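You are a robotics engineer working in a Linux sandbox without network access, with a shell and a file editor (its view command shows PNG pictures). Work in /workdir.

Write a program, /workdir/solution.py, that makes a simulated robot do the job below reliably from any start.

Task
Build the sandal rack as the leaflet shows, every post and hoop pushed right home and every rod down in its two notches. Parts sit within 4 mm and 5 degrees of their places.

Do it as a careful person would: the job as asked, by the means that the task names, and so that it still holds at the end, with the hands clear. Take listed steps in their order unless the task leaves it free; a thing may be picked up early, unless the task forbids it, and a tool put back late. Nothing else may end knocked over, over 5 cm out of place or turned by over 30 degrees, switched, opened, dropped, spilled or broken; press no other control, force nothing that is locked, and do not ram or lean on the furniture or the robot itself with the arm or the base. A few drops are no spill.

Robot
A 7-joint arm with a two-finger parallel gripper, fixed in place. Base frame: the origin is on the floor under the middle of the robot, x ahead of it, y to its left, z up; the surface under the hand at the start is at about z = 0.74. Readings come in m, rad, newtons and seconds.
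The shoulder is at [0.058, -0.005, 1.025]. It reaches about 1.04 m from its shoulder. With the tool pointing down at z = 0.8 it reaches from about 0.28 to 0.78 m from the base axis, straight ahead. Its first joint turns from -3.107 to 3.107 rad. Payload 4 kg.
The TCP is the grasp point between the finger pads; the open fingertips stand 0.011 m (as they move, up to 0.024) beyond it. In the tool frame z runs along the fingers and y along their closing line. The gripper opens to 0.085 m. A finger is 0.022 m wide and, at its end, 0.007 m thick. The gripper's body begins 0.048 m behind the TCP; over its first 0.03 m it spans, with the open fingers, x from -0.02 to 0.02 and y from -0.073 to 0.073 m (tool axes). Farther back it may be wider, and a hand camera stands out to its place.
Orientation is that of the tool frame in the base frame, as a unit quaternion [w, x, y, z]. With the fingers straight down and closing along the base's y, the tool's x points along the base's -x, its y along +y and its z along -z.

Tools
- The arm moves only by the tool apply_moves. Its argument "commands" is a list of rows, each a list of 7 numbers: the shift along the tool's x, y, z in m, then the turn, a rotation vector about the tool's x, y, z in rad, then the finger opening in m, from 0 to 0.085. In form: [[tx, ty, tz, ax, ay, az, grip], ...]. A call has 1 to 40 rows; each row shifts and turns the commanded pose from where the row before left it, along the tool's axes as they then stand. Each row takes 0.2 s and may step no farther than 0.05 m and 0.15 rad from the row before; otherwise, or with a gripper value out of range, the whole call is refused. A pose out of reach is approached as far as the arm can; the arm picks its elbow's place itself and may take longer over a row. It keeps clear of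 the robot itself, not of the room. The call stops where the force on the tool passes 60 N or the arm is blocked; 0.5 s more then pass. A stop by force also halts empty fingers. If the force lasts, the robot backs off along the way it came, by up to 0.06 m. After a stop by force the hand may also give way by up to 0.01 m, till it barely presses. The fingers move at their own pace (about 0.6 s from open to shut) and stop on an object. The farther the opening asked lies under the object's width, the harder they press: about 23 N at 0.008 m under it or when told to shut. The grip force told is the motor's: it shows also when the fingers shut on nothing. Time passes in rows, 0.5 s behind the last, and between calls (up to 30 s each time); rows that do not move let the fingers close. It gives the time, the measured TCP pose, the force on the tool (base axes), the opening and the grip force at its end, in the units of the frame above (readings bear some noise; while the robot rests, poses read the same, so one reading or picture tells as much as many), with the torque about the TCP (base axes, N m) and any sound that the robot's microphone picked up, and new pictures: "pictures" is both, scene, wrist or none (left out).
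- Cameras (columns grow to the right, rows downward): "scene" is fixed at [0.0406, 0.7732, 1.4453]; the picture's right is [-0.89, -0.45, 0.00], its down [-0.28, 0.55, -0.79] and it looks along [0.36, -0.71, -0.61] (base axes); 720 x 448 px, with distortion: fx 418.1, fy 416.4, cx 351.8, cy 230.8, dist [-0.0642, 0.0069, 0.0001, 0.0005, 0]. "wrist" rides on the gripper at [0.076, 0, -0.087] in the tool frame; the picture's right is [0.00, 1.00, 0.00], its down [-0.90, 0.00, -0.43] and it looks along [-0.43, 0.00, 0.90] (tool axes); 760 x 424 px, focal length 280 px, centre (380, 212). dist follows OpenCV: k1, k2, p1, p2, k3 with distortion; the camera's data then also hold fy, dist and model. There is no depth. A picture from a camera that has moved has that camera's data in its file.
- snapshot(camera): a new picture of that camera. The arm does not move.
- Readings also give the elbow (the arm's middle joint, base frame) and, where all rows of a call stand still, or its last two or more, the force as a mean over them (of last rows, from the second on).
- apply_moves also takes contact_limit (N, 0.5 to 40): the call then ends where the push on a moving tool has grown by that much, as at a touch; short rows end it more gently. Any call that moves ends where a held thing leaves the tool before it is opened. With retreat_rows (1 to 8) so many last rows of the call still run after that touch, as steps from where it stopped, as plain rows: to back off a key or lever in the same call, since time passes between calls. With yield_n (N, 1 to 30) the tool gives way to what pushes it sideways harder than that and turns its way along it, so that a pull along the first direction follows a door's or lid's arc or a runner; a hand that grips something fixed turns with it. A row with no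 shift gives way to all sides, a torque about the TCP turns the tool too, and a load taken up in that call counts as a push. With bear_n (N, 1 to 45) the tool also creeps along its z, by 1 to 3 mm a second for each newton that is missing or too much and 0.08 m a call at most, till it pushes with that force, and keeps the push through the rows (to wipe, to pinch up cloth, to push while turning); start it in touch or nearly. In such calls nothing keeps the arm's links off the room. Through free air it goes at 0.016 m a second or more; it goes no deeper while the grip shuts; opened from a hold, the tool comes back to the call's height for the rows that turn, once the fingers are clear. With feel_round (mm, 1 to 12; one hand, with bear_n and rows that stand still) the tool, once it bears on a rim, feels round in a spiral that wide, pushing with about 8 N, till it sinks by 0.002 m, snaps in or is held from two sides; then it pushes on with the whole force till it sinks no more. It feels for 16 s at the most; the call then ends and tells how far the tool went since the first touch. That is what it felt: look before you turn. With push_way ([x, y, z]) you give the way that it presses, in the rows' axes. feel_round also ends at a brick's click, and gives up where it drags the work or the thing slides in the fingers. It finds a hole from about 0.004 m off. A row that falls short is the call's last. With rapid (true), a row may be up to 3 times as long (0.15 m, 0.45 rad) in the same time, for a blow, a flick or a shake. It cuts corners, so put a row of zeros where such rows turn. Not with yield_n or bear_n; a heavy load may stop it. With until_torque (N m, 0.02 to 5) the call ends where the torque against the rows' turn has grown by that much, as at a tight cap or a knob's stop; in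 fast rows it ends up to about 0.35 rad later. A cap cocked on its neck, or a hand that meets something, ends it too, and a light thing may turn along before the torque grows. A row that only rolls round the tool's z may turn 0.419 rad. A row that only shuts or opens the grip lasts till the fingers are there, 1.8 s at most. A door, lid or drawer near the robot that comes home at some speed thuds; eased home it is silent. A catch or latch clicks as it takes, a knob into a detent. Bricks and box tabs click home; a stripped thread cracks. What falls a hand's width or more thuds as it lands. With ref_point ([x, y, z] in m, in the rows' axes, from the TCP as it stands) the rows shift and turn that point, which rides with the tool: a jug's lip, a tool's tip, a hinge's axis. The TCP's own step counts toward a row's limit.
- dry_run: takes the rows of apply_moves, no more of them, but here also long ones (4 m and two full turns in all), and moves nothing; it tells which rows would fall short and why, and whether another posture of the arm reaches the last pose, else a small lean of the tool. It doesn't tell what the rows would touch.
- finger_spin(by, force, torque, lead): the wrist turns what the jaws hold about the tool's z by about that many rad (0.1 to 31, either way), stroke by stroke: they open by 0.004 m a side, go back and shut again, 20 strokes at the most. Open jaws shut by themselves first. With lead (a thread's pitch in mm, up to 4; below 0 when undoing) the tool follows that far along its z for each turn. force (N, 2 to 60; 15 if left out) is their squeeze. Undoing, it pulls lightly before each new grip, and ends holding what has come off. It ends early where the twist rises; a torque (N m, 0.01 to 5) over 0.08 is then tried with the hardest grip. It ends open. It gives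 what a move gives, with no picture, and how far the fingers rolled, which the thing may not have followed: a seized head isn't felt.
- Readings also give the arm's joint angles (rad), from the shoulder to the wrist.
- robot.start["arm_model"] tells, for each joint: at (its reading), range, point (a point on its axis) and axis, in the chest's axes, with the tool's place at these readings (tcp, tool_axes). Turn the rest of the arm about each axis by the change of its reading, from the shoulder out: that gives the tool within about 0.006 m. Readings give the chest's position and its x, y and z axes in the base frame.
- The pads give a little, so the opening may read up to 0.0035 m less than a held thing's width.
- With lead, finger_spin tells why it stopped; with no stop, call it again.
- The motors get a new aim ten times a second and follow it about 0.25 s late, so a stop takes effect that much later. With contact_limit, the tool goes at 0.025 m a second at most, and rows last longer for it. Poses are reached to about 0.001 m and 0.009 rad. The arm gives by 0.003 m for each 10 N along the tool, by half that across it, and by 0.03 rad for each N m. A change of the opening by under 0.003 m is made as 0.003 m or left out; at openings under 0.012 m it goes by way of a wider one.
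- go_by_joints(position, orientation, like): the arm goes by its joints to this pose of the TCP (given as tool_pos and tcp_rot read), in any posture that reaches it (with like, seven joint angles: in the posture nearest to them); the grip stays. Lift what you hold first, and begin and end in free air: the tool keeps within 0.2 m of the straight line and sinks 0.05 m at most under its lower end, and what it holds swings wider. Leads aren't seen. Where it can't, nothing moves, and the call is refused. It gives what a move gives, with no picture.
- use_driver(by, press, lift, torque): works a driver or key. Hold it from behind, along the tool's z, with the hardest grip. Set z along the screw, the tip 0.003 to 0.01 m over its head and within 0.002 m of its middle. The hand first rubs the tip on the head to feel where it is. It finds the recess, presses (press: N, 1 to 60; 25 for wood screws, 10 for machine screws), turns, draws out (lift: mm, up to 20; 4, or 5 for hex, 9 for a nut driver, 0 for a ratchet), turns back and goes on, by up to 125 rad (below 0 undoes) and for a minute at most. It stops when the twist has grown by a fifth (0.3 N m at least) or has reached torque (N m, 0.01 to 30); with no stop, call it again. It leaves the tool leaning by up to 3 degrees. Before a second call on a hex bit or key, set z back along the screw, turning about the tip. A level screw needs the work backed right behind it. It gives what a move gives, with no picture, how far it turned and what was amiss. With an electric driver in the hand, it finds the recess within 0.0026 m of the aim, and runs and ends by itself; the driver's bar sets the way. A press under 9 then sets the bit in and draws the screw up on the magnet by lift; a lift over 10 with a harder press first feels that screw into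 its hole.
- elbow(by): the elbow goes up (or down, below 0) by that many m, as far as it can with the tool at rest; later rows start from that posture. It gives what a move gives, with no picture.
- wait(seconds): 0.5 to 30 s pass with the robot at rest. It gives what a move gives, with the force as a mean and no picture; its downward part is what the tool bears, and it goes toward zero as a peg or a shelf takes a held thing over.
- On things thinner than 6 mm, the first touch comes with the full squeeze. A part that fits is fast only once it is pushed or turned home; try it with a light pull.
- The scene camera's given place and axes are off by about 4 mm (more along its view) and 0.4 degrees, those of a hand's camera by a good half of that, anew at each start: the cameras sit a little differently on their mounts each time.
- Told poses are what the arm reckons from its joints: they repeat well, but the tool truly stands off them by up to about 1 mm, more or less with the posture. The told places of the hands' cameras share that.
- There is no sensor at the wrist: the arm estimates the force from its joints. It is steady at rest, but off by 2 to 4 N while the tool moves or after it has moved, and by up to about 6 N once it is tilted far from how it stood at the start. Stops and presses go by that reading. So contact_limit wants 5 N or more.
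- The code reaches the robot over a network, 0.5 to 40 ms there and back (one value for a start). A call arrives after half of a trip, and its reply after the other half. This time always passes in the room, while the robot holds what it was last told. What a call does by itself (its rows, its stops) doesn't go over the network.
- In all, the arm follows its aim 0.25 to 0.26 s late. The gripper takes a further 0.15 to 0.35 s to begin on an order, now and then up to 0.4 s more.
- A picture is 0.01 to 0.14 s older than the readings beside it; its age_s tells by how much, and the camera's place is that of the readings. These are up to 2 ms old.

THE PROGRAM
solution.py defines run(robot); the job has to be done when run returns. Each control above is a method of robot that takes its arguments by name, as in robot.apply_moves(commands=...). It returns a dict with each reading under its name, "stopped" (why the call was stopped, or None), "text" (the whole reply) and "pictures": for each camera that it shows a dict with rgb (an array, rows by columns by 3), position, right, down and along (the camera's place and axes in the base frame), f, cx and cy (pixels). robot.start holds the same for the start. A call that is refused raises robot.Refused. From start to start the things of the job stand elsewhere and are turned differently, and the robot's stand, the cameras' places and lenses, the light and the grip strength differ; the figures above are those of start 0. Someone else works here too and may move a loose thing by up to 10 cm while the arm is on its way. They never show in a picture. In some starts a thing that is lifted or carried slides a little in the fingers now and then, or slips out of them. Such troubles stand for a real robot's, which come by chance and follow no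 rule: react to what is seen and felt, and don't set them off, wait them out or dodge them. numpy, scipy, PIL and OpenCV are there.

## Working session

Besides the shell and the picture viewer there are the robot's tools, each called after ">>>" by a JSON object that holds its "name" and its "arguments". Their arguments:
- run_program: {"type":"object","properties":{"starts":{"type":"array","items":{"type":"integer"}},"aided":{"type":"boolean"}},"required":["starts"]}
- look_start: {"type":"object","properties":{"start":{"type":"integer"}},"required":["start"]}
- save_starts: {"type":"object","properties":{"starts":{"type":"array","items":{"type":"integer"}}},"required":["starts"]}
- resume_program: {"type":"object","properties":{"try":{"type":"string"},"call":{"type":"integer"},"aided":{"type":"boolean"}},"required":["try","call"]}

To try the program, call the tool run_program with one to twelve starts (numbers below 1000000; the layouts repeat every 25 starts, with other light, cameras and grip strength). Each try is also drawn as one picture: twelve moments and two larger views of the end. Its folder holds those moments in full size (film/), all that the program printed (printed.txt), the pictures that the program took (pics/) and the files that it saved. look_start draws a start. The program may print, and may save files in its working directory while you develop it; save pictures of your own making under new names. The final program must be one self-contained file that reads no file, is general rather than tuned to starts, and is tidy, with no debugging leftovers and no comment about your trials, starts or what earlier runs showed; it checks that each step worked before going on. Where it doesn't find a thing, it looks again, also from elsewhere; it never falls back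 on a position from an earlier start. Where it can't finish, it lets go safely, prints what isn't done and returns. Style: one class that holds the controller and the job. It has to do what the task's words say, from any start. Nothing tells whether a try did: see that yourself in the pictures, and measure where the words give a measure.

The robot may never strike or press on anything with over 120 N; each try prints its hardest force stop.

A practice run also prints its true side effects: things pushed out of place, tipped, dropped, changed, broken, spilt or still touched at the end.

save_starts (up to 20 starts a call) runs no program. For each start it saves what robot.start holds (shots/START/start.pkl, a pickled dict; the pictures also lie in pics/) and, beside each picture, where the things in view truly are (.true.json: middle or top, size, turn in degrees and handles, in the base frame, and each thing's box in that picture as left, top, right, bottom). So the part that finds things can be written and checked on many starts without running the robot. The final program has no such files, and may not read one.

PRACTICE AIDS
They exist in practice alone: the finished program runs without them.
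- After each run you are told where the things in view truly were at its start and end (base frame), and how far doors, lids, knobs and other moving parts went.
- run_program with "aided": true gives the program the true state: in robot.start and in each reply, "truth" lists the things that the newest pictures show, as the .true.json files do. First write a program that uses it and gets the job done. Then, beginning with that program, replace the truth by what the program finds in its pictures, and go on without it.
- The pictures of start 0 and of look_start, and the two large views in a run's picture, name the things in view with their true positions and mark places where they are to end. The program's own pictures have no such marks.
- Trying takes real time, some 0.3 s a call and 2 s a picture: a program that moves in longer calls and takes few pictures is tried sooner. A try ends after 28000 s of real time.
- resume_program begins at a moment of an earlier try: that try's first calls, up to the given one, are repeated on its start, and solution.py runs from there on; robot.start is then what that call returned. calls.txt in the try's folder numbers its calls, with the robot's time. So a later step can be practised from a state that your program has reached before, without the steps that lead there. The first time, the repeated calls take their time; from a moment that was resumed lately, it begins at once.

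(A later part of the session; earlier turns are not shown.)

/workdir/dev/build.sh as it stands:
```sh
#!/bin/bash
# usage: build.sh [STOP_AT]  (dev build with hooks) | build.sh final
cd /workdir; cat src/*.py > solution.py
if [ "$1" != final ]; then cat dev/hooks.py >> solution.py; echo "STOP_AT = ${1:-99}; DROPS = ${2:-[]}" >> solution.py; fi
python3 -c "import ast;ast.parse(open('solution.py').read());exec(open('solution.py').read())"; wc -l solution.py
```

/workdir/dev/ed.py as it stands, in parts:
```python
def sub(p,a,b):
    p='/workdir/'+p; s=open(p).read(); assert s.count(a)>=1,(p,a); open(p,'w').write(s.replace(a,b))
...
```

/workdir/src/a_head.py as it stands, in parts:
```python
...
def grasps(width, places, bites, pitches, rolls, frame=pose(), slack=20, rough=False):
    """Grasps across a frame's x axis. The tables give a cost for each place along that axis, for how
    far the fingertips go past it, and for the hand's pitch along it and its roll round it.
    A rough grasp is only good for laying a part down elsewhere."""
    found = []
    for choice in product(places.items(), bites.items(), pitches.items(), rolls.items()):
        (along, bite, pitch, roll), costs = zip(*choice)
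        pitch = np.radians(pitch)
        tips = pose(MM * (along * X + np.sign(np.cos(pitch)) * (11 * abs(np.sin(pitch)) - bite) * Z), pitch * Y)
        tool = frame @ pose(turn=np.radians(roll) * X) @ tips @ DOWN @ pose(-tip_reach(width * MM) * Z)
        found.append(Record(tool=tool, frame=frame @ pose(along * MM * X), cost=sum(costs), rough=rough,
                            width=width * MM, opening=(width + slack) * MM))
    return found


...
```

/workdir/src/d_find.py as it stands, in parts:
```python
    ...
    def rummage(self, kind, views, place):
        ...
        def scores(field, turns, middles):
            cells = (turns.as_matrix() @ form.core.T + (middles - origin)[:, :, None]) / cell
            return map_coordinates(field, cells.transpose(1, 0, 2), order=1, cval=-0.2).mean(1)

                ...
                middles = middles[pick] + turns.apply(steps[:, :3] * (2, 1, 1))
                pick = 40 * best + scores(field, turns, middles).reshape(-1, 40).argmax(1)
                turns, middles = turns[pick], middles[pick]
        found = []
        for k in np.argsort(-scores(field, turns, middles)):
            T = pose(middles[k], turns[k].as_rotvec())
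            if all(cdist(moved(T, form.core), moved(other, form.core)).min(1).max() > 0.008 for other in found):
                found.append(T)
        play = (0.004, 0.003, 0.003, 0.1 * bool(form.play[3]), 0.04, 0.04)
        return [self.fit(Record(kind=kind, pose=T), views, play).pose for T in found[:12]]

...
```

```bash
cd /workdir; cat src/e_plan.py src/f_job.py src/z_tail.py; cat dev/hooks.py; cat dev/ed.py
```

```text
    # ---------------------------------------------------------------- choosing grasps

    def obstacles(self, but=None):
        clouds = [moved(thing.pose, KIT[thing.kind].skin) for thing in self.things if thing is not but]
        return np.vstack(clouds + [self.table * Z])

    def skyline(self):
        return max(self.obstacles()[:, 2].max(), self.table + 0.13)

    @staticmethod
    def strain(T, lift):
        """How awkward it is for the arm to reach a tool pose and to rise from it; infinite if it can't."""
        reach = [norm(wrist_of(T) + height * Z) for height in (0, lift)]
        if min(reach) < NEAREST or max(reach) > FARTHEST or T[2, 2] > -0.45:
            return np.inf
        twist, bend, roll = posture(T)[1]
        if abs(twist) > 1.7 or not 0.2 < bend < 1.95 or abs(roll) > 2.6:
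            return np.inf
        margins = np.array(((max(reach) - 0.68) / 0.05, (0.3 - min(reach)) / 0.06, (0.5 - bend) / 0.2))
        return 6 * (1 + T[2, 2]) + 0.1 * roll ** 2 + twist ** 2 + (np.maximum(margins, 0) ** 2).sum()

    def crowding(self, T, gap, cloud):
        """A cost for how near the hand and the arm come to anything; infinite if they would touch it."""
        boxes = hand_boxes(gap)
        if (moved(T, corners(boxes))[:, 1:] < (self.stand[1] + STAND_TO_WALL + 0.005, self.table + 0.0015)).any():
            return np.inf
        local = moved(inv(T), cloud)
        near = ((local > boxes.min((0, 1)) - 0.015) & (local < boxes.max((0, 1)) + 0.015)).all(1)
        room = distances(local[near], boxes).min(initial=1)
        joints, high = (0 * Z, posture(T)[0], wrist_of(T)), cloud[cloud[:, 2] > self.table + 0.1] - SHOULDER
        for a, b in zip(joints, joints[1:]):
            share = np.clip((high - a) @ (b - a) / norm(b - a) ** 2, 0, 1)
            room = min(room, (norm(high - a - np.outer(share, b - a), axis=1).min(initial=1) - 0.06) / 3)
        return np.inf if room < 0.0015 else max(0.015 / room - 1, 0)

    def placing(self, slot, grip, gap, cloud, bound=np.inf):
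        """The best of the equal ways to set a held part in its slot: cost, and its pose on the base."""
        options = []
        for twin in KIT[slot.kind].twins:
            tool = self.base.pose @ slot.place @ twin @ inv(grip)
            options.append((self.strain(tool, slot.depth + 0.04), slot.place @ twin, tool))
        best = (bound, None)
        for cost, place, tool in sorted(options, key=lambda option: option[0]):
            if cost < best[0]:
                best = min(best, (cost + self.crowding(tool, gap, cloud), place), key=lambda option: option[0])
        return best

    def plan_grasp(self, parts, slot, bound=np.inf, rough=False):
        """Of all grasps on these parts, the easiest one both to take and to bring to the slot."""
        options = []
        for part in parts:
            cloud = self.obstacles(but=part)
            for twin, grasp in product(KIT[part.kind].twins, KIT[part.kind].grasps):
                if grasp.cost < bound and (rough or not grasp.rough):
                    cost = grasp.cost + 3 * part.failures + self.strain(part.pose @ twin @ grasp.tool, 0.14)
                    options.append(Record(cost=cost, part=part, twin=twin, grasp=grasp, cloud=cloud, interim=rough))
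        best = Record(cost=bound, part=None)
        for plan in sorted(options, key=lambda option: option.cost):
            if plan.cost >= best.cost:
                break
            grasp = plan.grasp
            plan.cost += self.crowding(plan.part.pose @ plan.twin @ grasp.tool, grasp.opening, plan.cloud)
            if plan.cost < best.cost:
                cost, plan.place = self.placing(slot, inv(grasp.tool), grasp.opening, plan.cloud, best.cost - plan.cost)
                if plan.place is not None:
                    best, plan.cost = plan, plan.cost + cost
        return best

    def free_spots(self, kind):
        """Poses in which a part could lie on the bare table, with room round it."""
        form, others, spots = KIT[kind], KDTree(self.obstacles()[:, :2]), []
        for *place, yaw in self.random.uniform(*BARE_TOP, (3000, 3)):
            rest = self.random.choice([rest for rest in form.rests if rest[2, 3] < 0.03])
            T = pose((*(self.stand + place), self.table), yaw * Z) @ rest
            spots.append((min(others.query(moved(T, form.core)[:, :2])[0].min(), 0.06), T))
        return [T for room, T in sorted(spots, key=lambda spot: -spot[0]) if room > 0.025][:80]

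    def plan(self, parts, slot):
        """Plans to fit a part at once or, where that is too awkward, first to lay it down in a better place."""
        best = self.plan_grasp(parts, slot)
        for spot in self.free_spots(slot.kind) if best.cost > 8 else ():
            onward = self.plan_grasp([Record(kind=slot.kind, pose=spot, failures=0)], slot, best.cost - 5)
            first = onward.part and self.plan_grasp(
                parts, Record(kind=slot.kind, depth=0.03, place=inv(self.base.pose) @ spot),
                best.cost - onward.cost - 3, rough=True)
            if first and first.part:
                best, first.cost = first, first.cost + onward.cost + 3
        if not best.part:
            raise RuntimeError(f"no {slot.kind} lies where it can be taken")
        return best

    # ---------------------------------------------------------------- taking a part

    @staticmethod
    def backed_off(tool, way):
        """A pose upward from a grasp, along the faces of the pads."""
        return pose(way * unit(Z - tool[2, 1] * tool[:3, 1])) @ tool

    def take(self, slot):
        """Picks up a part for the slot, or moves one that lies awkwardly to a better place."""
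        parts = self.loose(slot.kind)
        in_the_way = [p for p in parts if (abs((inv(self.base.pose) @ p.pose)[:2, 3]) < (0.19, 0.115)).all()]
        plan = self.plan(in_the_way or parts, slot)
        part, self.grasp, self.jaws = plan.part, plan.grasp, plan.grasp.opening
        part.pose = part.pose @ plan.twin
        part.failures += 1
        view = self.travel(self.backed_off(part.pose @ self.grasp.tool, 0.07))
        if not self.still_there(part):
            raise RuntimeError(f"a {part.kind} is not where it was")
        part.pose = self.fit(part, part.views + [view, view]).pose
        self.close_on(part)
        self.lift()
        if plan.interim:
            part.pose = self.base.pose @ plan.place
            self.put_back()
            part.views = self.look_at(part.pose[:3, 3], self.skyline() + 0.07)
            part.pose = self.fit(part, part.views).pose

    def still_there(self, part):
        """Whether the last picture shows a part where it was seen before."""
        seen = self.fit(part, [self.view], tuple(np.array(KIT[part.kind].play) / 3))
        return seen.share > 0.55 - 0.1 * min(part.failures, 3) and norm((seen.pose - part.pose)[:2, 3]) < 0.005

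    def close_on(self, part):
        """Lowers the fingers round a part and shuts them; backs away if they don't get it."""
        target = part.pose @ self.grasp.tool
        if self.grasp.opening < self.grasp.width + 0.01:
            self.settle(self.backed_off(target, 0.03), [tip_reach(self.gap) * Z])
        if self.probe(target, 8, 0.005, look=True) and self.still_there(part):
            if self.stopped:
                self.move([raised(self.tool, 0.003)])
            self.set_jaws(0)
            if self.gap > self.grasp.width - 0.004:
                part.grip, self.held = inv(self.tool) @ part.pose, part
                return self.forget(part)
            self.set_jaws(self.grasp.opening)
        self.move(self.line(self.backed_off(self.tool, 0.06), 0.015))
        raise RuntimeError(f"the fingers did not get round a {part.kind}")

    def lift(self):
        """Lifts the held part a little, and puts it down again if it doesn't sit well in the fingers."""
        part = self.held
        self.probe(raised(self.tool, 0.04), 30, 0.005, look=True)
        square = self.square_up()
        self.measure_grip()
        match = self.fit(part, [self.view], (0, 0.001, 0, 0.007, 0, 0))
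        if not self.grasp.rough and (not square or match.share < 0.5 - 0.1 * part.failures):
            self.probe(raised(self.tool, -0.04), 8, 0.005)
            self.let_go()
            raise RuntimeError(f"a {part.kind} sat askew in the fingers")
        part.grip = match.pose

    def square_up(self):
        """If the opening shows that the flat pads have centred and straightened the held part, takes that in."""
        if abs(self.gap - self.grasp.width) > 0.0035:
            return False
        part, frame = self.held, self.held.grip @ self.grasp.frame
        axis, middle = frame[:3, 1 if part.kind == "rail" else 0], frame[:3, 3]
        straight = axis * Y if part.kind == "rail" else axis * (1, 0, 1)
        part.grip = pose(middle * (1, 0, 1), swing(axis, straight)) @ pose(-middle) @ part.grip
        return True

    def measure_grip(self):
        """Finds a held rail or hoop in the last picture: it may have slid or swung between the pads.

        Chrome parts mirror too much of what is round them for this; their slide is found by touch.
        """
        part, feet = self.held, KIT[self.held.kind].feet
        if KIT[part.kind].solids[0][1] != TEAL:
            return

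        def shifted(match):
            return norm(moved(match.pose, feet) - moved(part.grip, feet), axis=1).max() > 0.003

        matches = [self.fit(part, [self.view], (0.0003, 0.0003, 0.0005, 0.003, 0.004, 0.002))]
        for slide, swung in product((-0.008, 0, 0.008, 0.016, 0.024), (-0.2, 0, 0.2)):
            start = pose(-slide * self.tool[2, :3] * (1, 0, 1), swung * Y) @ part.grip
            matches.append(self.fit(part, [self.view], (0.002, 0.0005, 0.003, 0.01, 0.06, 0.004), start))
        best = max(matches, key=lambda match: match.evidence - 25 * shifted(match))
        if best.evidence > 0 and shifted(best):
            part.grip = best.pose

    def let_go(self):
        part, self.held = self.held, None
        part.pose = self.tool @ part.grip
        self.things.append(part)
        self.set_jaws(self.grasp.opening)
        self.move(self.line(self.backed_off(self.tool, 0.06), 0.015), look=True)
        return part

    def put_back(self):
        """Sets the held part down in its place on the table."""
        part = self.held
        self.travel(raised(part.pose @ inv(part.grip), 0.07))
        self.square_up()
        self.measure_grip()
        self.settle(raised(part.pose @ inv(part.grip), 0.03), moved(part.grip, KIT[part.kind].feet))
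        self.probe(raised(self.tool, -0.036), 6, 0.003)
        self.let_go()

    # ---------------------------------------------------------------- fitting a part

    def errors(self, slot, T, points):
        """How far points of a part at pose T are from where they belong."""
        return moved(T, points) - moved(self.base.pose @ slot.place, points)

    def heights(self, slot):
        """How far the feet of the held part are above their seats."""
        return self.errors(slot, self.tool @ self.held.grip, KIT[slot.kind].feet)[:, 2]

    def tool_over(self, slot, height, offset=0):
        return self.base.pose @ pose(height * Z + offset) @ slot.place @ inv(self.held.grip)

    def line_up(self, slot):
        """Brings the held part over its slot, and measures both on the way down."""
        _, place = self.placing(slot, self.held.grip, self.grasp.opening, self.obstacles())
        if place is None:
            raise RuntimeError(f"the {slot.kind} is held in a way in which it can't be fitted")
        slot.place = place
        above = self.tool_over(slot, slot.depth + 0.045)
        beyond_camera = max(abs(moved(self.held.grip, KIT[slot.kind].feet)[:, 0]).max() - 0.08, 0)
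        views = [self.travel(pose(beyond_camera * unit(above[:3, 0] * (1, 1, 0))) @ above)]
        self.measure_grip()
        self.measure_rack(views)
        self.move(self.line(self.tool_over(slot, slot.depth + 0.04), 0.015))
        self.probe(self.tool_over(slot, slot.depth + 0.012), 6, 0.004, look=True)
        self.measure_grip()
        self.measure_rack(views + [self.view])

    def peck(self, slot, offset):
        """One try at the way in; tells whether the part went in and came to a stop on its seat."""
        self.settle(self.tool_over(slot, slot.depth + 0.003, offset), moved(self.held.grip, KIT[slot.kind].feet))
        self.probe(raised(self.tool, -0.011), 5, look=slot.kind in ("rail", "hoop"))
        self.measure_grip()
        if self.heights(slot).max() > slot.depth - 0.004:
            return False
        seat = raised(self.tool, -self.heights(slot).mean())
        self.probe(raised(seat, -0.008), 6 if slot.kind == "rod" else 12, 0.003, look=slot.kind in ("rail", "hoop"))
        borne = self.stopped or self.tool[2, 3] > seat[2, 3] - 0.0055
        self.measure_grip()
        return borne and self.heights(slot).max() < 0.35 * slot.depth

    def feel_rim(self, slot):
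        """Sets the held part lightly on the rim beside its slot, to learn how far down it hangs."""
        self.probe(raised(self.tool, slot.depth + 0.004), 20, 0.005)
        self.move(self.line(self.tool_over(slot, self.heights(slot).mean(), 0.012 * Y), 0.006))
        if self.probe(self.tool_over(slot, slot.depth - 0.025, 0.012 * Y), 5):
            raise RuntimeError(f"no rim was felt under a {slot.kind}")
        sag = self.heights(slot).mean() - slot.depth
        self.held.grip = inv(self.tool) @ raised(self.tool @ self.held.grip, -sag)

    def insert(self, slot):
        """Feels for the way into the slot, at places ever farther from where it was seen."""
        for count, offset in enumerate(PECKS_ALONG if slot.kind == "rod" else PECKS_ROUND):
            if self.peck(slot, offset):
                return
            if count % 7 == 0:
                self.feel_rim(slot)
            self.probe(raised(self.tool, 0.008 + max(slot.depth - self.heights(slot).min(), 0)), 20, 0.005, look=True)
            self.measure_grip()
            self.measure_rack([self.view])
        raise RuntimeError(f"a {slot.kind} would not go in")

    def inspect(self, slot, part):
        """Measures a fitted part from two sides; gives how far it is aside and how far it stands proud."""
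        tops, first = KIT[part.kind].tops, self.view
        radius, bearing, height = to_polar(pose(moved(self.base.pose @ slot.place, tops).mean(0)) @ DOWN)[:3]
        spin = to_polar(self.tool)[5]
        part.views = [first, self.travel(from_polar(radius, bearing, height + 0.1, spin=spin - np.sign(spin) * PI / 2))]
        self.measure_rack(part.views)
        starts = [raised(self.base.pose @ slot.place, share * slot.depth) for share in (0, 0.5, 1)]
        match = max((self.fit(part, part.views, start=start) for start in starts), key=lambda m: m.evidence)
        if match.share < 0.5:
            return np.inf, np.inf
        part.pose = match.pose
        errors = self.errors(slot, part.pose, tops)
        return norm(errors[:, :2].mean(0)), errors[:, 2].max()

    def press(self, part, hand):
        """Pushes on the top of a part with the shut fingertips, the hand turned as given."""
        self.jaws = 0
        fingertip = moved(hand, (-0.011 * np.clip(20 * hand[2, 0], -1, 1), 0, tip_reach(0)))
        for top in moved(part.pose, KIT[part.kind].tops):
            touch = pose(top - fingertip) @ hand
            self.travel(raised(touch, 0.01))
            self.probe(raised(touch, -0.03), 35)
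            self.move(self.line(raised(self.tool, 0.04), 0.015), look=True)

    def fill(self, slot):
        """Takes a part, fits it and checks it. One that sits wrong counts as loose, and is taken again."""
        while not self.held:
            self.take(slot)
        self.line_up(slot)
        self.insert(slot)
        hand = self.tool
        part = self.let_go()
        aside, proud = self.inspect(slot, part)
        if proud > 0.002 and aside < 0.004 and part.kind != "rod":
            self.press(part, hand)
            aside, proud = self.inspect(slot, part)
        slot.sure = max(aside, proud) < 0.007 if part.kind == "rod" else aside < 0.0038 and proud < 0.003
        slot.tries += 1
        if not slot.sure and slot.tries < 3:
            raise RuntimeError(f"a {part.kind} does not sit right")
        slot.part = part

    # ---------------------------------------------------------------- the job

    def build(self):
        """Fills slot after slot. At the start, after a setback and at the end it looks at everything anew."""
        setbacks, known = 0, False
        for _ in range(3 * len(self.slots)):
            try:
                if not self.base or setbacks > 1 or abs(self.twist) > 0.9:
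                    self.unfold()
                if self.held and setbacks > 1:
                    self.put_back()
                if not known:
                    self.take_stock()
                slot = next((slot for slot in self.slots if not slot.part), None)
                if not slot:
                    return
                self.fill(slot)
                setbacks, known = 0, not all(slot.part for slot in self.slots)
            except (RuntimeError, self.robot.Refused) as trouble:
                print(f"Setback: {trouble}.")
                setbacks, known = setbacks + 1, False
                if setbacks > 6:
                    return

    def finish(self):
        """Leaves the hand empty and clear of everything, and tells what is not done."""
        for step in (self.put_back, self.set_down, self.rise):
            try:
                if self.held or step == self.rise:
                    step()
            except (RuntimeError, self.robot.Refused) as trouble:
                print(f"Setback: {trouble}.")
        for slot in self.slots:
            if not slot.part or not slot.sure:
                print(f"Not {'confirmed' if slot.part else 'done'}: a {slot.kind} of step {slot.step}.")
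        if all(slot.part and slot.sure for slot in self.slots):
            print("The rack is built.")

    def set_down(self):
        """Lowers the held part onto whatever is under it."""
        self.probe(raised(self.tool, self.table - self.tool[2, 3]), 6, 0.004)
        self.let_go()


def run(robot):
    builder = RackBuilder(robot)
    try:
        builder.build()
    finally:
        builder.finish()


# ======== dev hooks
import pickle, time, traceback, os
np.set_printoptions(suppress=True, precision=1, linewidth=200)
LOG = dict(views=[], fits=[], events=[], truth=[])
OUT = []
def say(*a): OUT.append(' '.join(map(str, a)))
_print = print
def print(*a):
    say('PRINT', *a)
    if not str(a[0]).startswith('Not done') and OUT.count(OUT[-1]) < 3: _print(*a)
def d6(A, B): return np.r_[(A - B)[:3, 3] * 1e3, rotvec(A @ inv(B)) * 1e3].round(1).tolist()
def wrap(name, after=None, before=None):
    f = getattr(RackBuilder, name)
    def g(s, *a, **k):
        c = before(s, *a, **k) if before else None
        r = f(s, *a, **k)
        if after: after(s, c, r, *a, **k)
        return r
    setattr(RackBuilder, name, g)
def a_read(s, c, r, reply):
    s.reply = reply; s.calls = getattr(s, 'calls', -1) + 1
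    p = (reply.get('pictures') or {}).get('wrist')
    if p:
        s.view.id = len(LOG['views'])
        LOG['views'].append(dict(jpg=cv2.imencode('.jpg', p['rgb'], [cv2.IMWRITE_JPEG_QUALITY, 97, cv2.IMWRITE_JPEG_SAMPLING_FACTOR, cv2.IMWRITE_JPEG_SAMPLING_FACTOR_444])[1], told=s.view.told, tool=s.view.tool, gap=s.gap, f=p['f'], centre=s.view.centre, call=s.calls,
            held=s.held and (s.held.kind, s.held.grip), truth=reply.get('truth')))
    LOG.setdefault('joints', []).append(reply['joint angles'])
    if 'out of reach' in reply['text']: say('    SHORT', s.calls, [l for l in reply['text'].split('\n') if 'out of reach' in l][0][40:200], reply['joint angles'])
    snd = [l for l in reply['text'].split('\n') if 'sound' in l or 'heard' in l or 'microphone' in l]
    if snd: say('    SOUND', s.calls, snd)
    if reply['stopped'] and 'as was asked' not in reply['stopped']: say('    STOP', s.calls, reply['stopped'][:200], np.array(reply['joint angles']), reply['tool_pos'], reply['wrist_force'], reply['finger_gap'])
wrap('read', a_read)
def a_fit(s, c, r, part, views, play=None, start=None, riders=()):
    ev = r.evidence; r = (r.pose, r.share); s.allfits = getattr(s, 'allfits', {}); s.allfits[r[0].tobytes()] = (round(r[1], 2), int(ev))
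    if not getattr(s, 'quiet', 0):
        LOG['fits'].append(dict(kind=part.kind, views=[v.id for v in views], play=play, start=c, result=r, held=part is s.held, mount=s.mount, table=s.table, riders=[(x.part.kind, x.place) for x in riders],
            things=[(t.kind, t.pose, t is part or any(x.part is t for x in riders)) for t in s.things], grip=s.held and s.held.grip))
        say('    fit', len(LOG['fits']) - 1, part.kind, [v.id for v in views][-3:], d6(r[0], c), round(r[1], 2), ev)
wrap('fit', a_fit, lambda s, part, views, play=None, start=None, riders=(): start if start is not None else part.grip if part is s.held else part.pose)
def hush(s, *a, **k): s.quiet = getattr(s, 'quiet', 0) + 1; return s.held and s.held.grip
def a_find(s, c, r, kind, views, count, poses=None):
    s.quiet -= 1
    if count: say('  find', kind, count, [(t.pose[:3, 3] * 1e3).round().astype(int).tolist() + [float(x) for x in s.allfits[t.pose.tobytes()]] for t in r], 'views', views[0].id)
wrap('find', a_find, hush)
def a_mount(s, c, r, views): s.quiet -= 1; say('  mount', r, d6(s.mount, np.eye(4)), s.base.pose[:3, 3] * 1e3)
wrap('solve_mount', a_mount, hush)
def a_grip(s, c, r, *a):
    s.quiet -= 1
    if s.held.kind in ('post', 'rod'): return
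    LOG['events'].append(dict(what='grip', kind=s.held.kind, view=s.view.id, before=c, after=s.held.grip, mount=s.mount, things=[(t.kind, t.pose) for t in s.things]))
    f = KIT[s.held.kind].feet
    if s.held.grip is not c: say('    grip v', s.view.id, d6(s.held.grip, c), 'feet', ((moved(s.held.grip, f) - moved(c, f)) * 1e3).round(1).tolist(), *s.allfits.get(s.held.grip.tobytes(), ()))
wrap('measure_grip', a_grip, hush)
def a_probe(s, c, r, target, force, *a, **k): say('    probe', s.calls, force, 'left', (s.tool - target)[:3, 3] * 1e3, 'z', round(s.tool[2, 3] * 1e3, 1), 'F', s.reply['wrist_force'], 'stop' if s.stopped else '', 'gap', s.gap)
wrap('probe', a_probe)
def a_settle(s, c, r, target, points): say('    settle', s.calls - c, ((moved(s.tool, points) - moved(target, points)) * 1e3).round(1).tolist())
wrap('settle', a_settle, lambda s, *a: s.calls)
def a_plan(s, c, r, *a):
    T = r.part.pose @ r.twin @ r.grasp.tool
    say('    plan', r.part.pose[:3, 3] * 1e3, 'g', r.grasp.cost, 'RELAY' * r.interim, r.grasp.width, 'cost', round(r.cost, 1), 'tilt', round(np.degrees(np.arccos(min(1, -T[2, 2])))), np.array(posture(T)[1]))
wrap('plan', a_plan)
def b_fill(s, slot):
    i = [x is slot for x in s.slots].index(True)
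    if i >= STOP_AT: raise KeyboardInterrupt
    say('SLOT', i, slot.kind, 'call', s.calls, 'view', len(LOG['views']), 't', s.reply['time'])
wrap('fill', None, b_fill)
def a_peck(s, c, r, slot, offset):
    say('  peck', offset * 1e3, s.heights(slot) * 1e3, bool(r)); s.pecks = getattr(s, 'pecks', 0) + (not r)
wrap('peck', a_peck)
def a_rim(s, c, r, slot): say('  rim', d6(s.held.grip, c))
wrap('feel_rim', a_rim, lambda s, slot: s.held.grip)
def a_inspect(s, c, r, slot, part):
    say('  inspect', np.array(r) * 1e3)
    s.marks = getattr(s, 'marks', []) + [f'{slot.kind[:2]}{r[0] * 1e3:.1f}/{r[1] * 1e3:.1f}' + (f'[{s.pecks}]' if s.pecks else '')]; s.pecks = 0
    T = s.reply.get('truth') or []
    for t in T:
        if t['name'] == 'rack base' or t['name'].endswith(slot.kind) and norm(np.array(t['centre']) - part.pose[:3, 3]) < 0.04: say('    TRUE', t['name'], t['centre'], t['yaw'], t['tilt'], t['foot_top_z'])
wrap('inspect', a_inspect)
wrap('unfold', lambda s, c, r: say('  unfold', c, s.reply['joint angles']), lambda s: s.reply['joint angles'])
def a_rum(s, c, r, kind, views, place): s.quiet -= 1; LOG['events'].append(dict(what='rummage', view=-1, kind=kind, views=[v.id for v in views], place=place, mount=s.mount, table=s.table, things=[(t.kind, t.pose) for t in s.things]))
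wrap('rummage', a_rum, hush)
_send = RackBuilder.send
def dropping_send(s, poses, look=False, **k):
    """Test of the recovery: let go of the part somewhere on the way to the rack."""
    i = [not x.part for x in s.slots].index(True) if s.held else -1
    if i in s.drops and len(poses) > 12 and not k:
        s.drops.remove(i); n = int(s.dice.integers(3, len(poses)))
        held, s.held = s.held, None
        steps = [inv(a) @ b for a, b in zip([s.tool] + poses, poses)][:n + 2]
        rows = [[*t[:3, 3].tolist(), *rotvec(t).tolist(), 0.05 if j >= n else 0.] for j, t in enumerate(steps)] + [[0] * 6 + [.05]]
        for j in range(0, len(rows), 40): s.read(s.robot.apply_moves(commands=rows[j:j + 40]))
        say('  DROP', i, n, len(poses), s.tool[:3, 3] * 1e3); s.held = held
        s.read(s.robot.apply_moves(commands=[[0] * 7])); return _send(s, [s.tool])
    return _send(s, poses, look, **k)
RackBuilder.send = dropping_send
def run(robot):
    t0 = time.time(); s = RackBuilder(robot)
    s.dice = np.random.default_rng(int(robot.start['pictures']['wrist']['rgb'].sum())); s.drops = [int(s.dice.choice(g)) for g in DROPS]
    try: s.build(); s.finish()
    except KeyboardInterrupt: pass
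    except BaseException: say(traceback.format_exc()); print(traceback.format_exc()[-200:])
    print('filled', sum(bool(x.part) for x in s.slots), 'calls', s.calls, 'views', len(LOG['views']), 'real', round(time.time() - t0), 'cpu', round(time.process_time()), *getattr(s, 'marks', []))
    open('trace.txt', 'w').write('\n'.join(OUT) + '\n'); pickle.dump(LOG, open('log.pkl', 'wb'))
def sub(p,a,b):
    p='/workdir/'+p; s=open(p).read(); assert s.count(a)>=1,(p,a); open(p,'w').write(s.replace(a,b))
def between(p,a,b,new):
    p='/workdir/'+p; s=open(p).read(); i=s.index(a); j=s.index(b,i) if b else len(s); open(p,'w').write(s[:i]+new+s[j:])
A,B,C,D,E,F,H='src/a_head.py','src/b_move.py','src/c_see.py','src/d_find.py','src/e_plan.py','src/f_job.py','dev/hooks.py'
```

```bash
cd /workdir/dev; cat > tt.py <<'E'
from ed import *
sub(D,'''        found = []
        for k in np.argsort(-scores(field, turns, middles)):''','''        found, rolls = [], bool(form.play[3])
        turns = Rotation.from_euler("xyz", turns.as_euler("xyz") * (rolls, 1, 1))
        for k in np.argsort(-scores(field, turns, middles)):''')
sub(D,"0.1 * bool(form.play[3]), 0.04","0.1 * rolls, 0.04")
E
python3 tt.py; ./build.sh
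```

```text
1291 solution.py
```

>>> {"name": "run_program", "arguments": {"starts": [4,6,7,11,12,15], "aided": true}}

```text
start 4: the program ran to its end; ended at 1263 s after 387 calls; force stops 0; side effects: none; picture: runs/018_start4/film.png
truly, at the start (base frame, m): rack base middle [0.458, -0.058, 0.755], turned 94.0 degrees; short post middle [0.333, -0.345, 0.806], turned -90.0 degrees; short post middle [0.333, -0.395, 0.806], turned -90.0 degrees; short post middle [0.333, -0.445, 0.806], turned -90.0 degrees; short post middle [0.333, -0.495, 0.806], turned -90.0 degrees; side rail middle [0.632, -0.308, 0.762], turned -96.0 degrees; side rail middle [0.554, -0.415, 0.762], turned -75.0 degrees; shelf rod middle [0.318, 0.39, 0.758], turned -90.0 degrees; shelf rod middle [0.363, 0.39, 0.758], turned -90.0 degrees; shelf rod middle [0.408, 0.39, 0.758], turned -90.0 degrees; short post middle [0.387, -0.345, 0.806], turned -90.0 degrees; short post middle [0.387, -0.395, 0.806], turned -90.0 degrees; short post middle [0.387, -0.445, 0.806], turned -90.0 degrees; short post middle [0.387, -0.495, 0.806], turned -90.0 degrees; side rail middle [0.447, -0.576, 0.762], turned 96.0 degrees; side rail middle [0.612, -0.572, 0.762], turned 4.0 degrees
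truly, at the end (base frame, m): rack base middle [0.457, -0.059, 0.755], turned 94.0 degrees; short post middle [0.384, -0.224, 0.805], turned -65.0 degrees; short post middle [0.362, 0.095, 0.805], turned 3.0 degrees; short post middle [0.553, -0.211, 0.929], turned -64.0 degrees; short post middle [0.362, 0.094, 0.929], turned 4.0 degrees; side rail middle [0.468, -0.218, 0.867], turned -86.0 degrees; side rail middle [0.447, 0.1, 0.867], turned -86.0 degrees; shelf rod middle [0.508, -0.055, 0.884], turned 94.0 degrees; shelf rod middle [0.407, -0.063, 0.884], turned 94.0 degrees; shelf rod middle [0.458, -0.058, 0.884], turned 94.0 degrees; short post middle [0.553, -0.212, 0.805], turned -64.0 degrees; short post middle [0.532, 0.106, 0.805], turned -41.0 degrees; short post middle [0.384, -0.222, 0.929], turned -41.0 degrees; short post middle [0.532, 0.106, 0.929], turned -63.0 degrees; side rail middle [0.468, -0.216, 0.991], turned 94.0 degrees; side rail middle [0.447, 0.1, 0.991], turned 94.0 degrees
Setback: no rod lies where it can be taken.
Setback: no rod lies where it can be taken.
filled 17 calls 387 views 196 real 1408 cpu 318 po0.3/1.1 po0.3/-0.7 po0.4/1.1 po0.3/-0.6 ra0.5/-0.1 ra0.3/0.2 ro0.9/1.4 ro1.5/-0.2 ro2.5/0.0 po0.4/0.1 po0.2/-0.2 po0.4/0.5 po0.2/0.6 ra0.1/-0.4 ra0.7/0.1 ro1.8/1.7 ro0.6/0.8

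start 6: the program ran to its end; ended at 1371 s after 425 calls; force stops 0; side effects: none; picture: runs/018_start6/film.png
truly, at the start (base frame, m): rack base middle [0.505, -0.081, 0.755], turned -101.0 degrees; short post middle [0.333, -0.395, 0.806], turned -90.0 degrees; short post middle [0.333, -0.445, 0.806], turned -90.0 degrees; short post middle [0.333, -0.495, 0.806], turned -90.0 degrees; short post middle [0.333, -0.545, 0.806], turned -90.0 degrees; side rail middle [0.755, -0.566, 0.762], turned -114.0 degrees; side rail middle [0.558, -0.427, 0.762], turned 84.0 degrees; shelf rod middle [0.268, 0.261, 0.749], turned -89.0 degrees; shelf rod middle [0.363, 0.34, 0.758], turned -90.0 degrees; shelf rod middle [0.408, 0.34, 0.758], turned -90.0 degrees; short post middle [0.387, -0.395, 0.806], turned -90.0 degrees; short post middle [0.387, -0.445, 0.806], turned -90.0 degrees; short post middle [0.387, -0.495, 0.806], turned -90.0 degrees; short post middle [0.387, -0.545, 0.806], turned -90.0 degrees; side rail middle [0.537, -0.507, 0.762], turned -84.0 degrees; side rail middle [0.399, -0.615, 0.762], turned 78.0 degrees
truly, at the end (base frame, m): rack base middle [0.504, -0.081, 0.755], turned -101.0 degrees; short post middle [0.556, -0.255, 0.929], turned -79.0 degrees; short post middle [0.556, -0.255, 0.805], turned -80.0 degrees; side rail middle [0.536, 0.075, 0.991], turned -101.0 degrees; side rail middle [0.473, -0.238, 0.867], turned 79.0 degrees; shelf rod middle [0.455, -0.071, 1.008], turned -101.0 degrees; shelf rod middle [0.504, -0.082, 1.008], turned 79.0 degrees; shelf rod middle [0.554, -0.09, 1.008], turned -101.0 degrees; short post middle [0.39, -0.222, 0.805], turned -56.0 degrees; side rail middle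 [0.536, 0.075, 0.867], turned -101.0 degrees; side rail middle [0.473, -0.238, 0.991], turned 79.0 degrees; shelf rod middle [0.505, -0.081, 0.884], turned -101.0 degrees; shelf rod middle [0.554, -0.091, 0.884], turned -101.0 degrees; end hoop middle [0.473, -0.238, 1.033], turned -101.0 degrees; end hoop middle [0.535, 0.075, 1.033], turned -101.0 degrees
Setback: a post slipped out of the fingers.
Setback: a rail slipped out of the fingers.
Setback: a post slipped out of the fingers.
The rack is built.
filled 20 calls 425 views 233 real 1212 cpu 199 po0.5/0.3 po0.3/0.6 po0.3/-0.4 po0.2/-0.7[1] ra0.5/-0.1 ra0.6/0.0 ro1.2/1.1 ro1.5/0.8 ro2.2/-0.1 po0.6/0.5 po0.6/0.9 po0.4/-0.5 po0.9/0.5 ra0.4/-0.1 ra0.7/0.1 ro2.0/0.7 ro1.7/0.1 ro1.4/1.0 ho0.8/-0.4 ho1.8/1.3

start 7: the program ran to its end; ended at 1387 s after 395 calls; force stops 0; side effects: none; picture: runs/018_start7/film.png
truly, at the start (base frame, m): rack base middle [0.474, 0.02, 0.755], turned 1.0 degrees; short post middle [0.333, -0.345, 0.806], turned -90.0 degrees; short post middle [0.333, -0.395, 0.806], turned -90.0 degrees; short post middle [0.333, -0.445, 0.806], turned -90.0 degrees; short post middle [0.333, -0.495, 0.806], turned -90.0 degrees; side rail middle [0.422, -0.137, 0.762], turned 89.0 degrees; side rail middle [0.541, -0.344, 0.762], turned -69.0 degrees; shelf rod middle [0.278, 0.352, 0.749], turned -84.0 degrees; shelf rod middle [0.352, 0.39, 0.758], turned -96.0 degrees; shelf rod middle [0.408, 0.39, 0.758], turned -90.0 degrees; short post middle [0.387, -0.345, 0.806], turned -90.0 degrees; short post middle [0.387, -0.395, 0.806], turned -90.0 degrees; short post middle [0.387, -0.445, 0.806], turned -90.0 degrees; short post middle [0.387, -0.495, 0.806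], turned -90.0 degrees; side rail middle [0.568, -0.451, 0.762], turned -96.0 degrees; side rail middle [0.635, -0.58, 0.762], turned -74.0 degrees
truly, at the end (base frame, m): rack base middle [0.475, 0.021, 0.755], turned 1.0 degrees; short post middle [0.314, 0.104, 0.805], turned 0.0 degrees; short post middle [0.634, 0.108, 0.805], turned -67.0 degrees; short post middle [0.636, -0.062, 0.805], turned -45.0 degrees; short post middle [0.634, 0.108, 0.929], turned -22.0 degrees; side rail middle [0.635, 0.023, 0.867], turned -179.0 degrees; side rail middle [0.315, 0.019, 0.867], turned 1.0 degrees; shelf rod middle [0.474, 0.021, 1.008], turned -179.0 degrees; shelf rod middle [0.476, -0.029, 0.884], turned -179.0 degrees; shelf rod middle [0.476, -0.03, 1.008], turned -179.0 degrees; short post middle [0.316, -0.066, 0.805], turned -67.0 degrees; short post middle [0.317, -0.066, 0.929], turned -45.0 degrees; short post middle [0.314, 0.104, 0.929], turned 23.0 degrees; short post middle [0.636, -0.062, 0.929], turned -67.0 degrees; side rail middle [0.315, 0.019, 0.991], turned 1.0 degrees; side rail middle [0.635, 0.023, 0.991], turned -179.0 degrees
Setback: no rod lies where it can be taken.
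Setback: no rod lies where it can be taken.
filled 17 calls 395 views 209 real 1480 cpu 384 po0.2/-0.3 po0.0/-0.3 po0.0/-0.2 po0.2/0.3 ra0.2/-0.3 ra0.1/-0.2 ro1.2/0.5 ro1.0/-0.2 ro1.4/0.3 po0.8/0.1 po0.3/-0.2 po0.3/-0.5 po0.5/0.2 ra0.5/-0.0 ra0.2/-0.4 ro1.2/-0.1 ro2.4/0.0

start 11: the program ran to its end; ended at 1350 s after 448 calls; force stops 0; side effects: none; picture: runs/018_start11/film.png
truly, at the start (base frame, m): rack base middle [0.398, -0.167, 0.755], turned 87.0 degrees; short post middle [0.283, -0.495, 0.806], turned -90.0 degrees; short post middle [0.283, -0.545, 0.806], turned -90.0 degrees; short post middle [0.283, -0.595, 0.806], turned -90.0 degrees; short post middle [0.283, -0.645, 0.806], turned -90.0 degrees; side rail middle [0.537, -0.41, 0.762], turned -79.0 degrees; side rail middle [0.478, -0.491, 0.762], turned 90.0 degrees; shelf rod middle [0.223, 0.235, 0.749], turned -84.0 degrees; shelf rod middle [0.313, 0.24, 0.758], turned -90.0 degrees; shelf rod middle [0.358, 0.24, 0.758], turned -90.0 degrees; short post middle [0.337, -0.495, 0.806], turned -90.0 degrees; short post middle [0.337, -0.545, 0.806], turned -90.0 degrees; short post middle [0.337, -0.595, 0.806], turned -90.0 degrees; short post middle [0.337, -0.645, 0.806], turned -90.0 degrees; side rail middle [0.488, -0.588, 0.762], turned -86.0 degrees; side rail middle [0.505, -0.744, 0.762], turned 95.0 degrees
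truly, at the end (base frame, m): rack base middle [0.397, -0.167, 0.755], turned 87.0 degrees; short post middle [0.431, 0.043, 0.748], turned 92.0 degrees; short post middle [0.473, -0.332, 0.929], turned -79.0 degrees; short post middle [0.474, -0.331, 0.805], turned -84.0 degrees; short post middle [0.304, -0.323, 0.929], turned -84.0 degrees; side rail middle [0.389, -0.327, 0.867], turned -93.0 degrees; side rail middle [0.405, -0.007, 0.867], turned 87.0 degrees; shelf rod middle [0.223, 0.235, 0.749], turned -84.0 degrees; shelf rod middle [0.313, 0.24, 0.758], turned -90.0 degrees; shelf rod middle [0.358, 0.24, 0.758], turned -90.0 degrees; short post middle [0.49, -0.012, 0.805], turned -14.0 degrees; short post middle [0.32, -0.003, 0.805], turned -71.0 degrees; short post middle [0.304, -0.322, 0.805], turned -70.0 degrees; short post middle [0.49, -0.012, 0.929], turned -26.0 degrees; side rail middle [0.488, -0.588, 0.762], turned -86.0 degrees; side rail middle [0.505, -0.744, 0.762], turned 95.0 degrees
Setback: a post would not go in.
Setback: a post slipped out of the fingers.
Setback: the arm fell short (None).
Setback: the arm fell short (None).
Setback: the fingers did not get round a post.
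Setback: no post lies where it can be taken.
Setback: no post lies where it can be taken.
filled 12 calls 448 views 220 real 1366 cpu 335 po0.4/0.3 po0.0/0.1 po1.0/1.9[20] po0.4/-0.3[1] ra0.6/-0.3 ra0.2/-0.3 ro2.2/2.0 ro3.1/0.5 ro0.5/3.2 po0.4/0.6 po0.8/-0.2 po0.5/1.4

start 12: the program ran to its end; ended at 1487 s after 407 calls; force stops 0; side effects: none; picture: runs/018_start12/film.png
truly, at the start (base frame, m): rack base middle [0.472, -0.082, 0.755], turned 177.0 degrees; short post middle [0.333, -0.395, 0.806], turned -90.0 degrees; short post middle [0.333, -0.445, 0.806], turned -90.0 degrees; short post middle [0.333, -0.495, 0.806], turned -90.0 degrees; short post middle [0.333, -0.545, 0.806], turned -90.0 degrees; side rail middle [0.427, -0.336, 0.762], turned -93.0 degrees; side rail middle [0.645, -0.532, 0.762], turned -87.0 degrees; shelf rod middle [0.266, 0.324, 0.749], turned -94.0 degrees; shelf rod middle [0.363, 0.34, 0.758], turned -90.0 degrees; shelf rod middle [0.408, 0.34, 0.758], turned -90.0 degrees; short post middle [0.387, -0.395, 0.806], turned -90.0 degrees; short post middle [0.387, -0.445, 0.806], turned -90.0 degrees; short post middle [0.387, -0.495, 0.806], turned -90.0 degrees; short post middle [0.387, -0.545, 0.806], turned -90.0 degrees; side rail middle [0.602, -0.432, 0.762], turned -116.0 degrees; side rail middle [0.712, -0.616, 0.762], turned 82.0 degrees
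truly, at the end (base frame, m): rack base middle [0.473, -0.082, 0.755], turned 177.0 degrees; short post middle [0.629, -0.174, 0.805], turned -58.0 degrees; short post middle [0.317, 0.01, 0.805], turned -48.0 degrees; short post middle [0.629, -0.174, 0.929], turned -48.0 degrees; short post middle [0.317, 0.01, 0.929], turned -69.0 degrees; side rail middle [0.313, -0.075, 0.867], turned 177.0 degrees; side rail middle [0.633, -0.089, 0.991], turned 177.0 degrees; shelf rod middle [0.266, 0.324, 0.749], turned -94.0 degrees; shelf rod middle [0.475, -0.033, 0.884], turned 177.0 degrees; shelf rod middle [0.473, -0.083, 0.884], turned 177.0 degrees; short post middle [0.637, -0.005, 0.805], turned -47.0 degrees; short post middle [0.309, -0.16, 0.805], turned -25.0 degrees; short post middle [0.637, -0.004, 0.929], turned -47.0 degrees; short post middle [0.309, -0.16, 0.929], turned -48.0 degrees; side rail middle [0.633, -0.089, 0.867], turned 177.0 degrees; side rail middle [0.313, -0.075, 0.991], turned 177.0 degrees
Setback: a rail slipped out of the fingers.
Setback: a rail sat askew in the fingers.
Setback: a rail slipped out of the fingers.
Setback: no rod lies where it can be taken.
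Setback: no rod lies where it can be taken.
filled 16 calls 407 views 232 real 1704 cpu 547 po0.6/1.1 po0.2/1.1[1] po0.2/0.2 po0.2/0.4 ra0.3/-0.2 ra0.4/0.2 ro1.2/-0.8 ro0.8/0.7 ro2.4/1.0 po1.2/1.4 po1.2/0.6 po0.7/1.2 po0.8/1.2 ra0.3/-0.3 ra0.6/0.1 ro1.8/1.1

start 15: the program ran to its end; ended at 1465 s after 424 calls; force stops 0; side effects: none; picture: runs/018_start15/film.png
truly, at the start (base frame, m): rack base middle [0.488, -0.065, 0.755], turned -97.0 degrees; short post middle [0.333, -0.395, 0.806], turned -90.0 degrees; short post middle [0.333, -0.445, 0.806], turned -90.0 degrees; short post middle [0.333, -0.495, 0.806], turned -90.0 degrees; short post middle [0.333, -0.545, 0.806], turned -90.0 degrees; side rail middle [0.563, -0.541, 0.762], turned 85.0 degrees; side rail middle [0.583, -0.373, 0.762], turned -129.0 degrees; shelf rod middle [0.296, 0.248, 0.758], turned -85.0 degrees; shelf rod middle [0.363, 0.34, 0.758], turned -90.0 degrees; shelf rod middle [0.408, 0.34, 0.758], turned -90.0 degrees; short post middle [0.387, -0.395, 0.806], turned -90.0 degrees; short post middle [0.387, -0.445, 0.806], turned -90.0 degrees; short post middle [0.387, -0.495, 0.806], turned -90.0 degrees; short post middle [0.387, -0.545, 0.806], turned -90.0 degrees; side rail middle [0.548, -0.479, 0.762], turned -89.0 degrees; side rail middle [0.518, -0.634, 0.762], turned -69.0 degrees
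truly, at the end (base frame, m): rack base middle [0.487, -0.065, 0.755], turned -97.0 degrees; short post middle [0.424, 0.105, 0.929], turned -7.0 degrees; short post middle [0.423, 0.104, 0.805], turned 15.0 degrees; short post middle [0.551, -0.235, 0.805], turned -75.0 degrees; side rail middle [0.467, -0.226, 0.991], turned 83.0 degrees; side rail middle [0.467, -0.225, 0.867], turned -97.0 degrees; shelf rod middle [0.296, 0.248, 0.758], turned -85.0 degrees; shelf rod middle [0.487, -0.065, 0.884], turned 83.0 degrees; shelf rod middle [0.438, -0.06, 0.884], turned 83.0 degrees; short post middle [0.592, 0.083, 0.929], turned -52.0 degrees; short post middle [0.382, -0.214, 0.929], turned -53.0 degrees; short post middle [0.592, 0.083, 0.805], turned -30.0 degrees; short post middle [0.382, -0.213, 0.805], turned -54.0 degrees; side rail middle [0.508, 0.094, 0.867], turned -97.0 degrees; side rail middle [0.508, 0.094, 0.991], turned -97.0 degrees; shelf rod middle [0.487, -0.066, 1.008], turned 83.0 degrees
Setback: the fingers did not get round a rod.
Setback: the fingers did not get round a rod.
filled 17 calls 424 views 233 real 1280 cpu 210 po0.1/0.3 po0.4/0.4 po0.3/-0.1 po0.2/0.1 ra0.8/0.1 ra0.7/0.2 ro0.7/0.9 ro1.9/1.2 ro3.3/-0.1 po0.2/1.0 po0.3/0.1 po0.1/0.4 po1.0/1.5 ra0.8/0.3 ra0.2/0.0 ro2.2/1.4 ro1.4/0.6
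```

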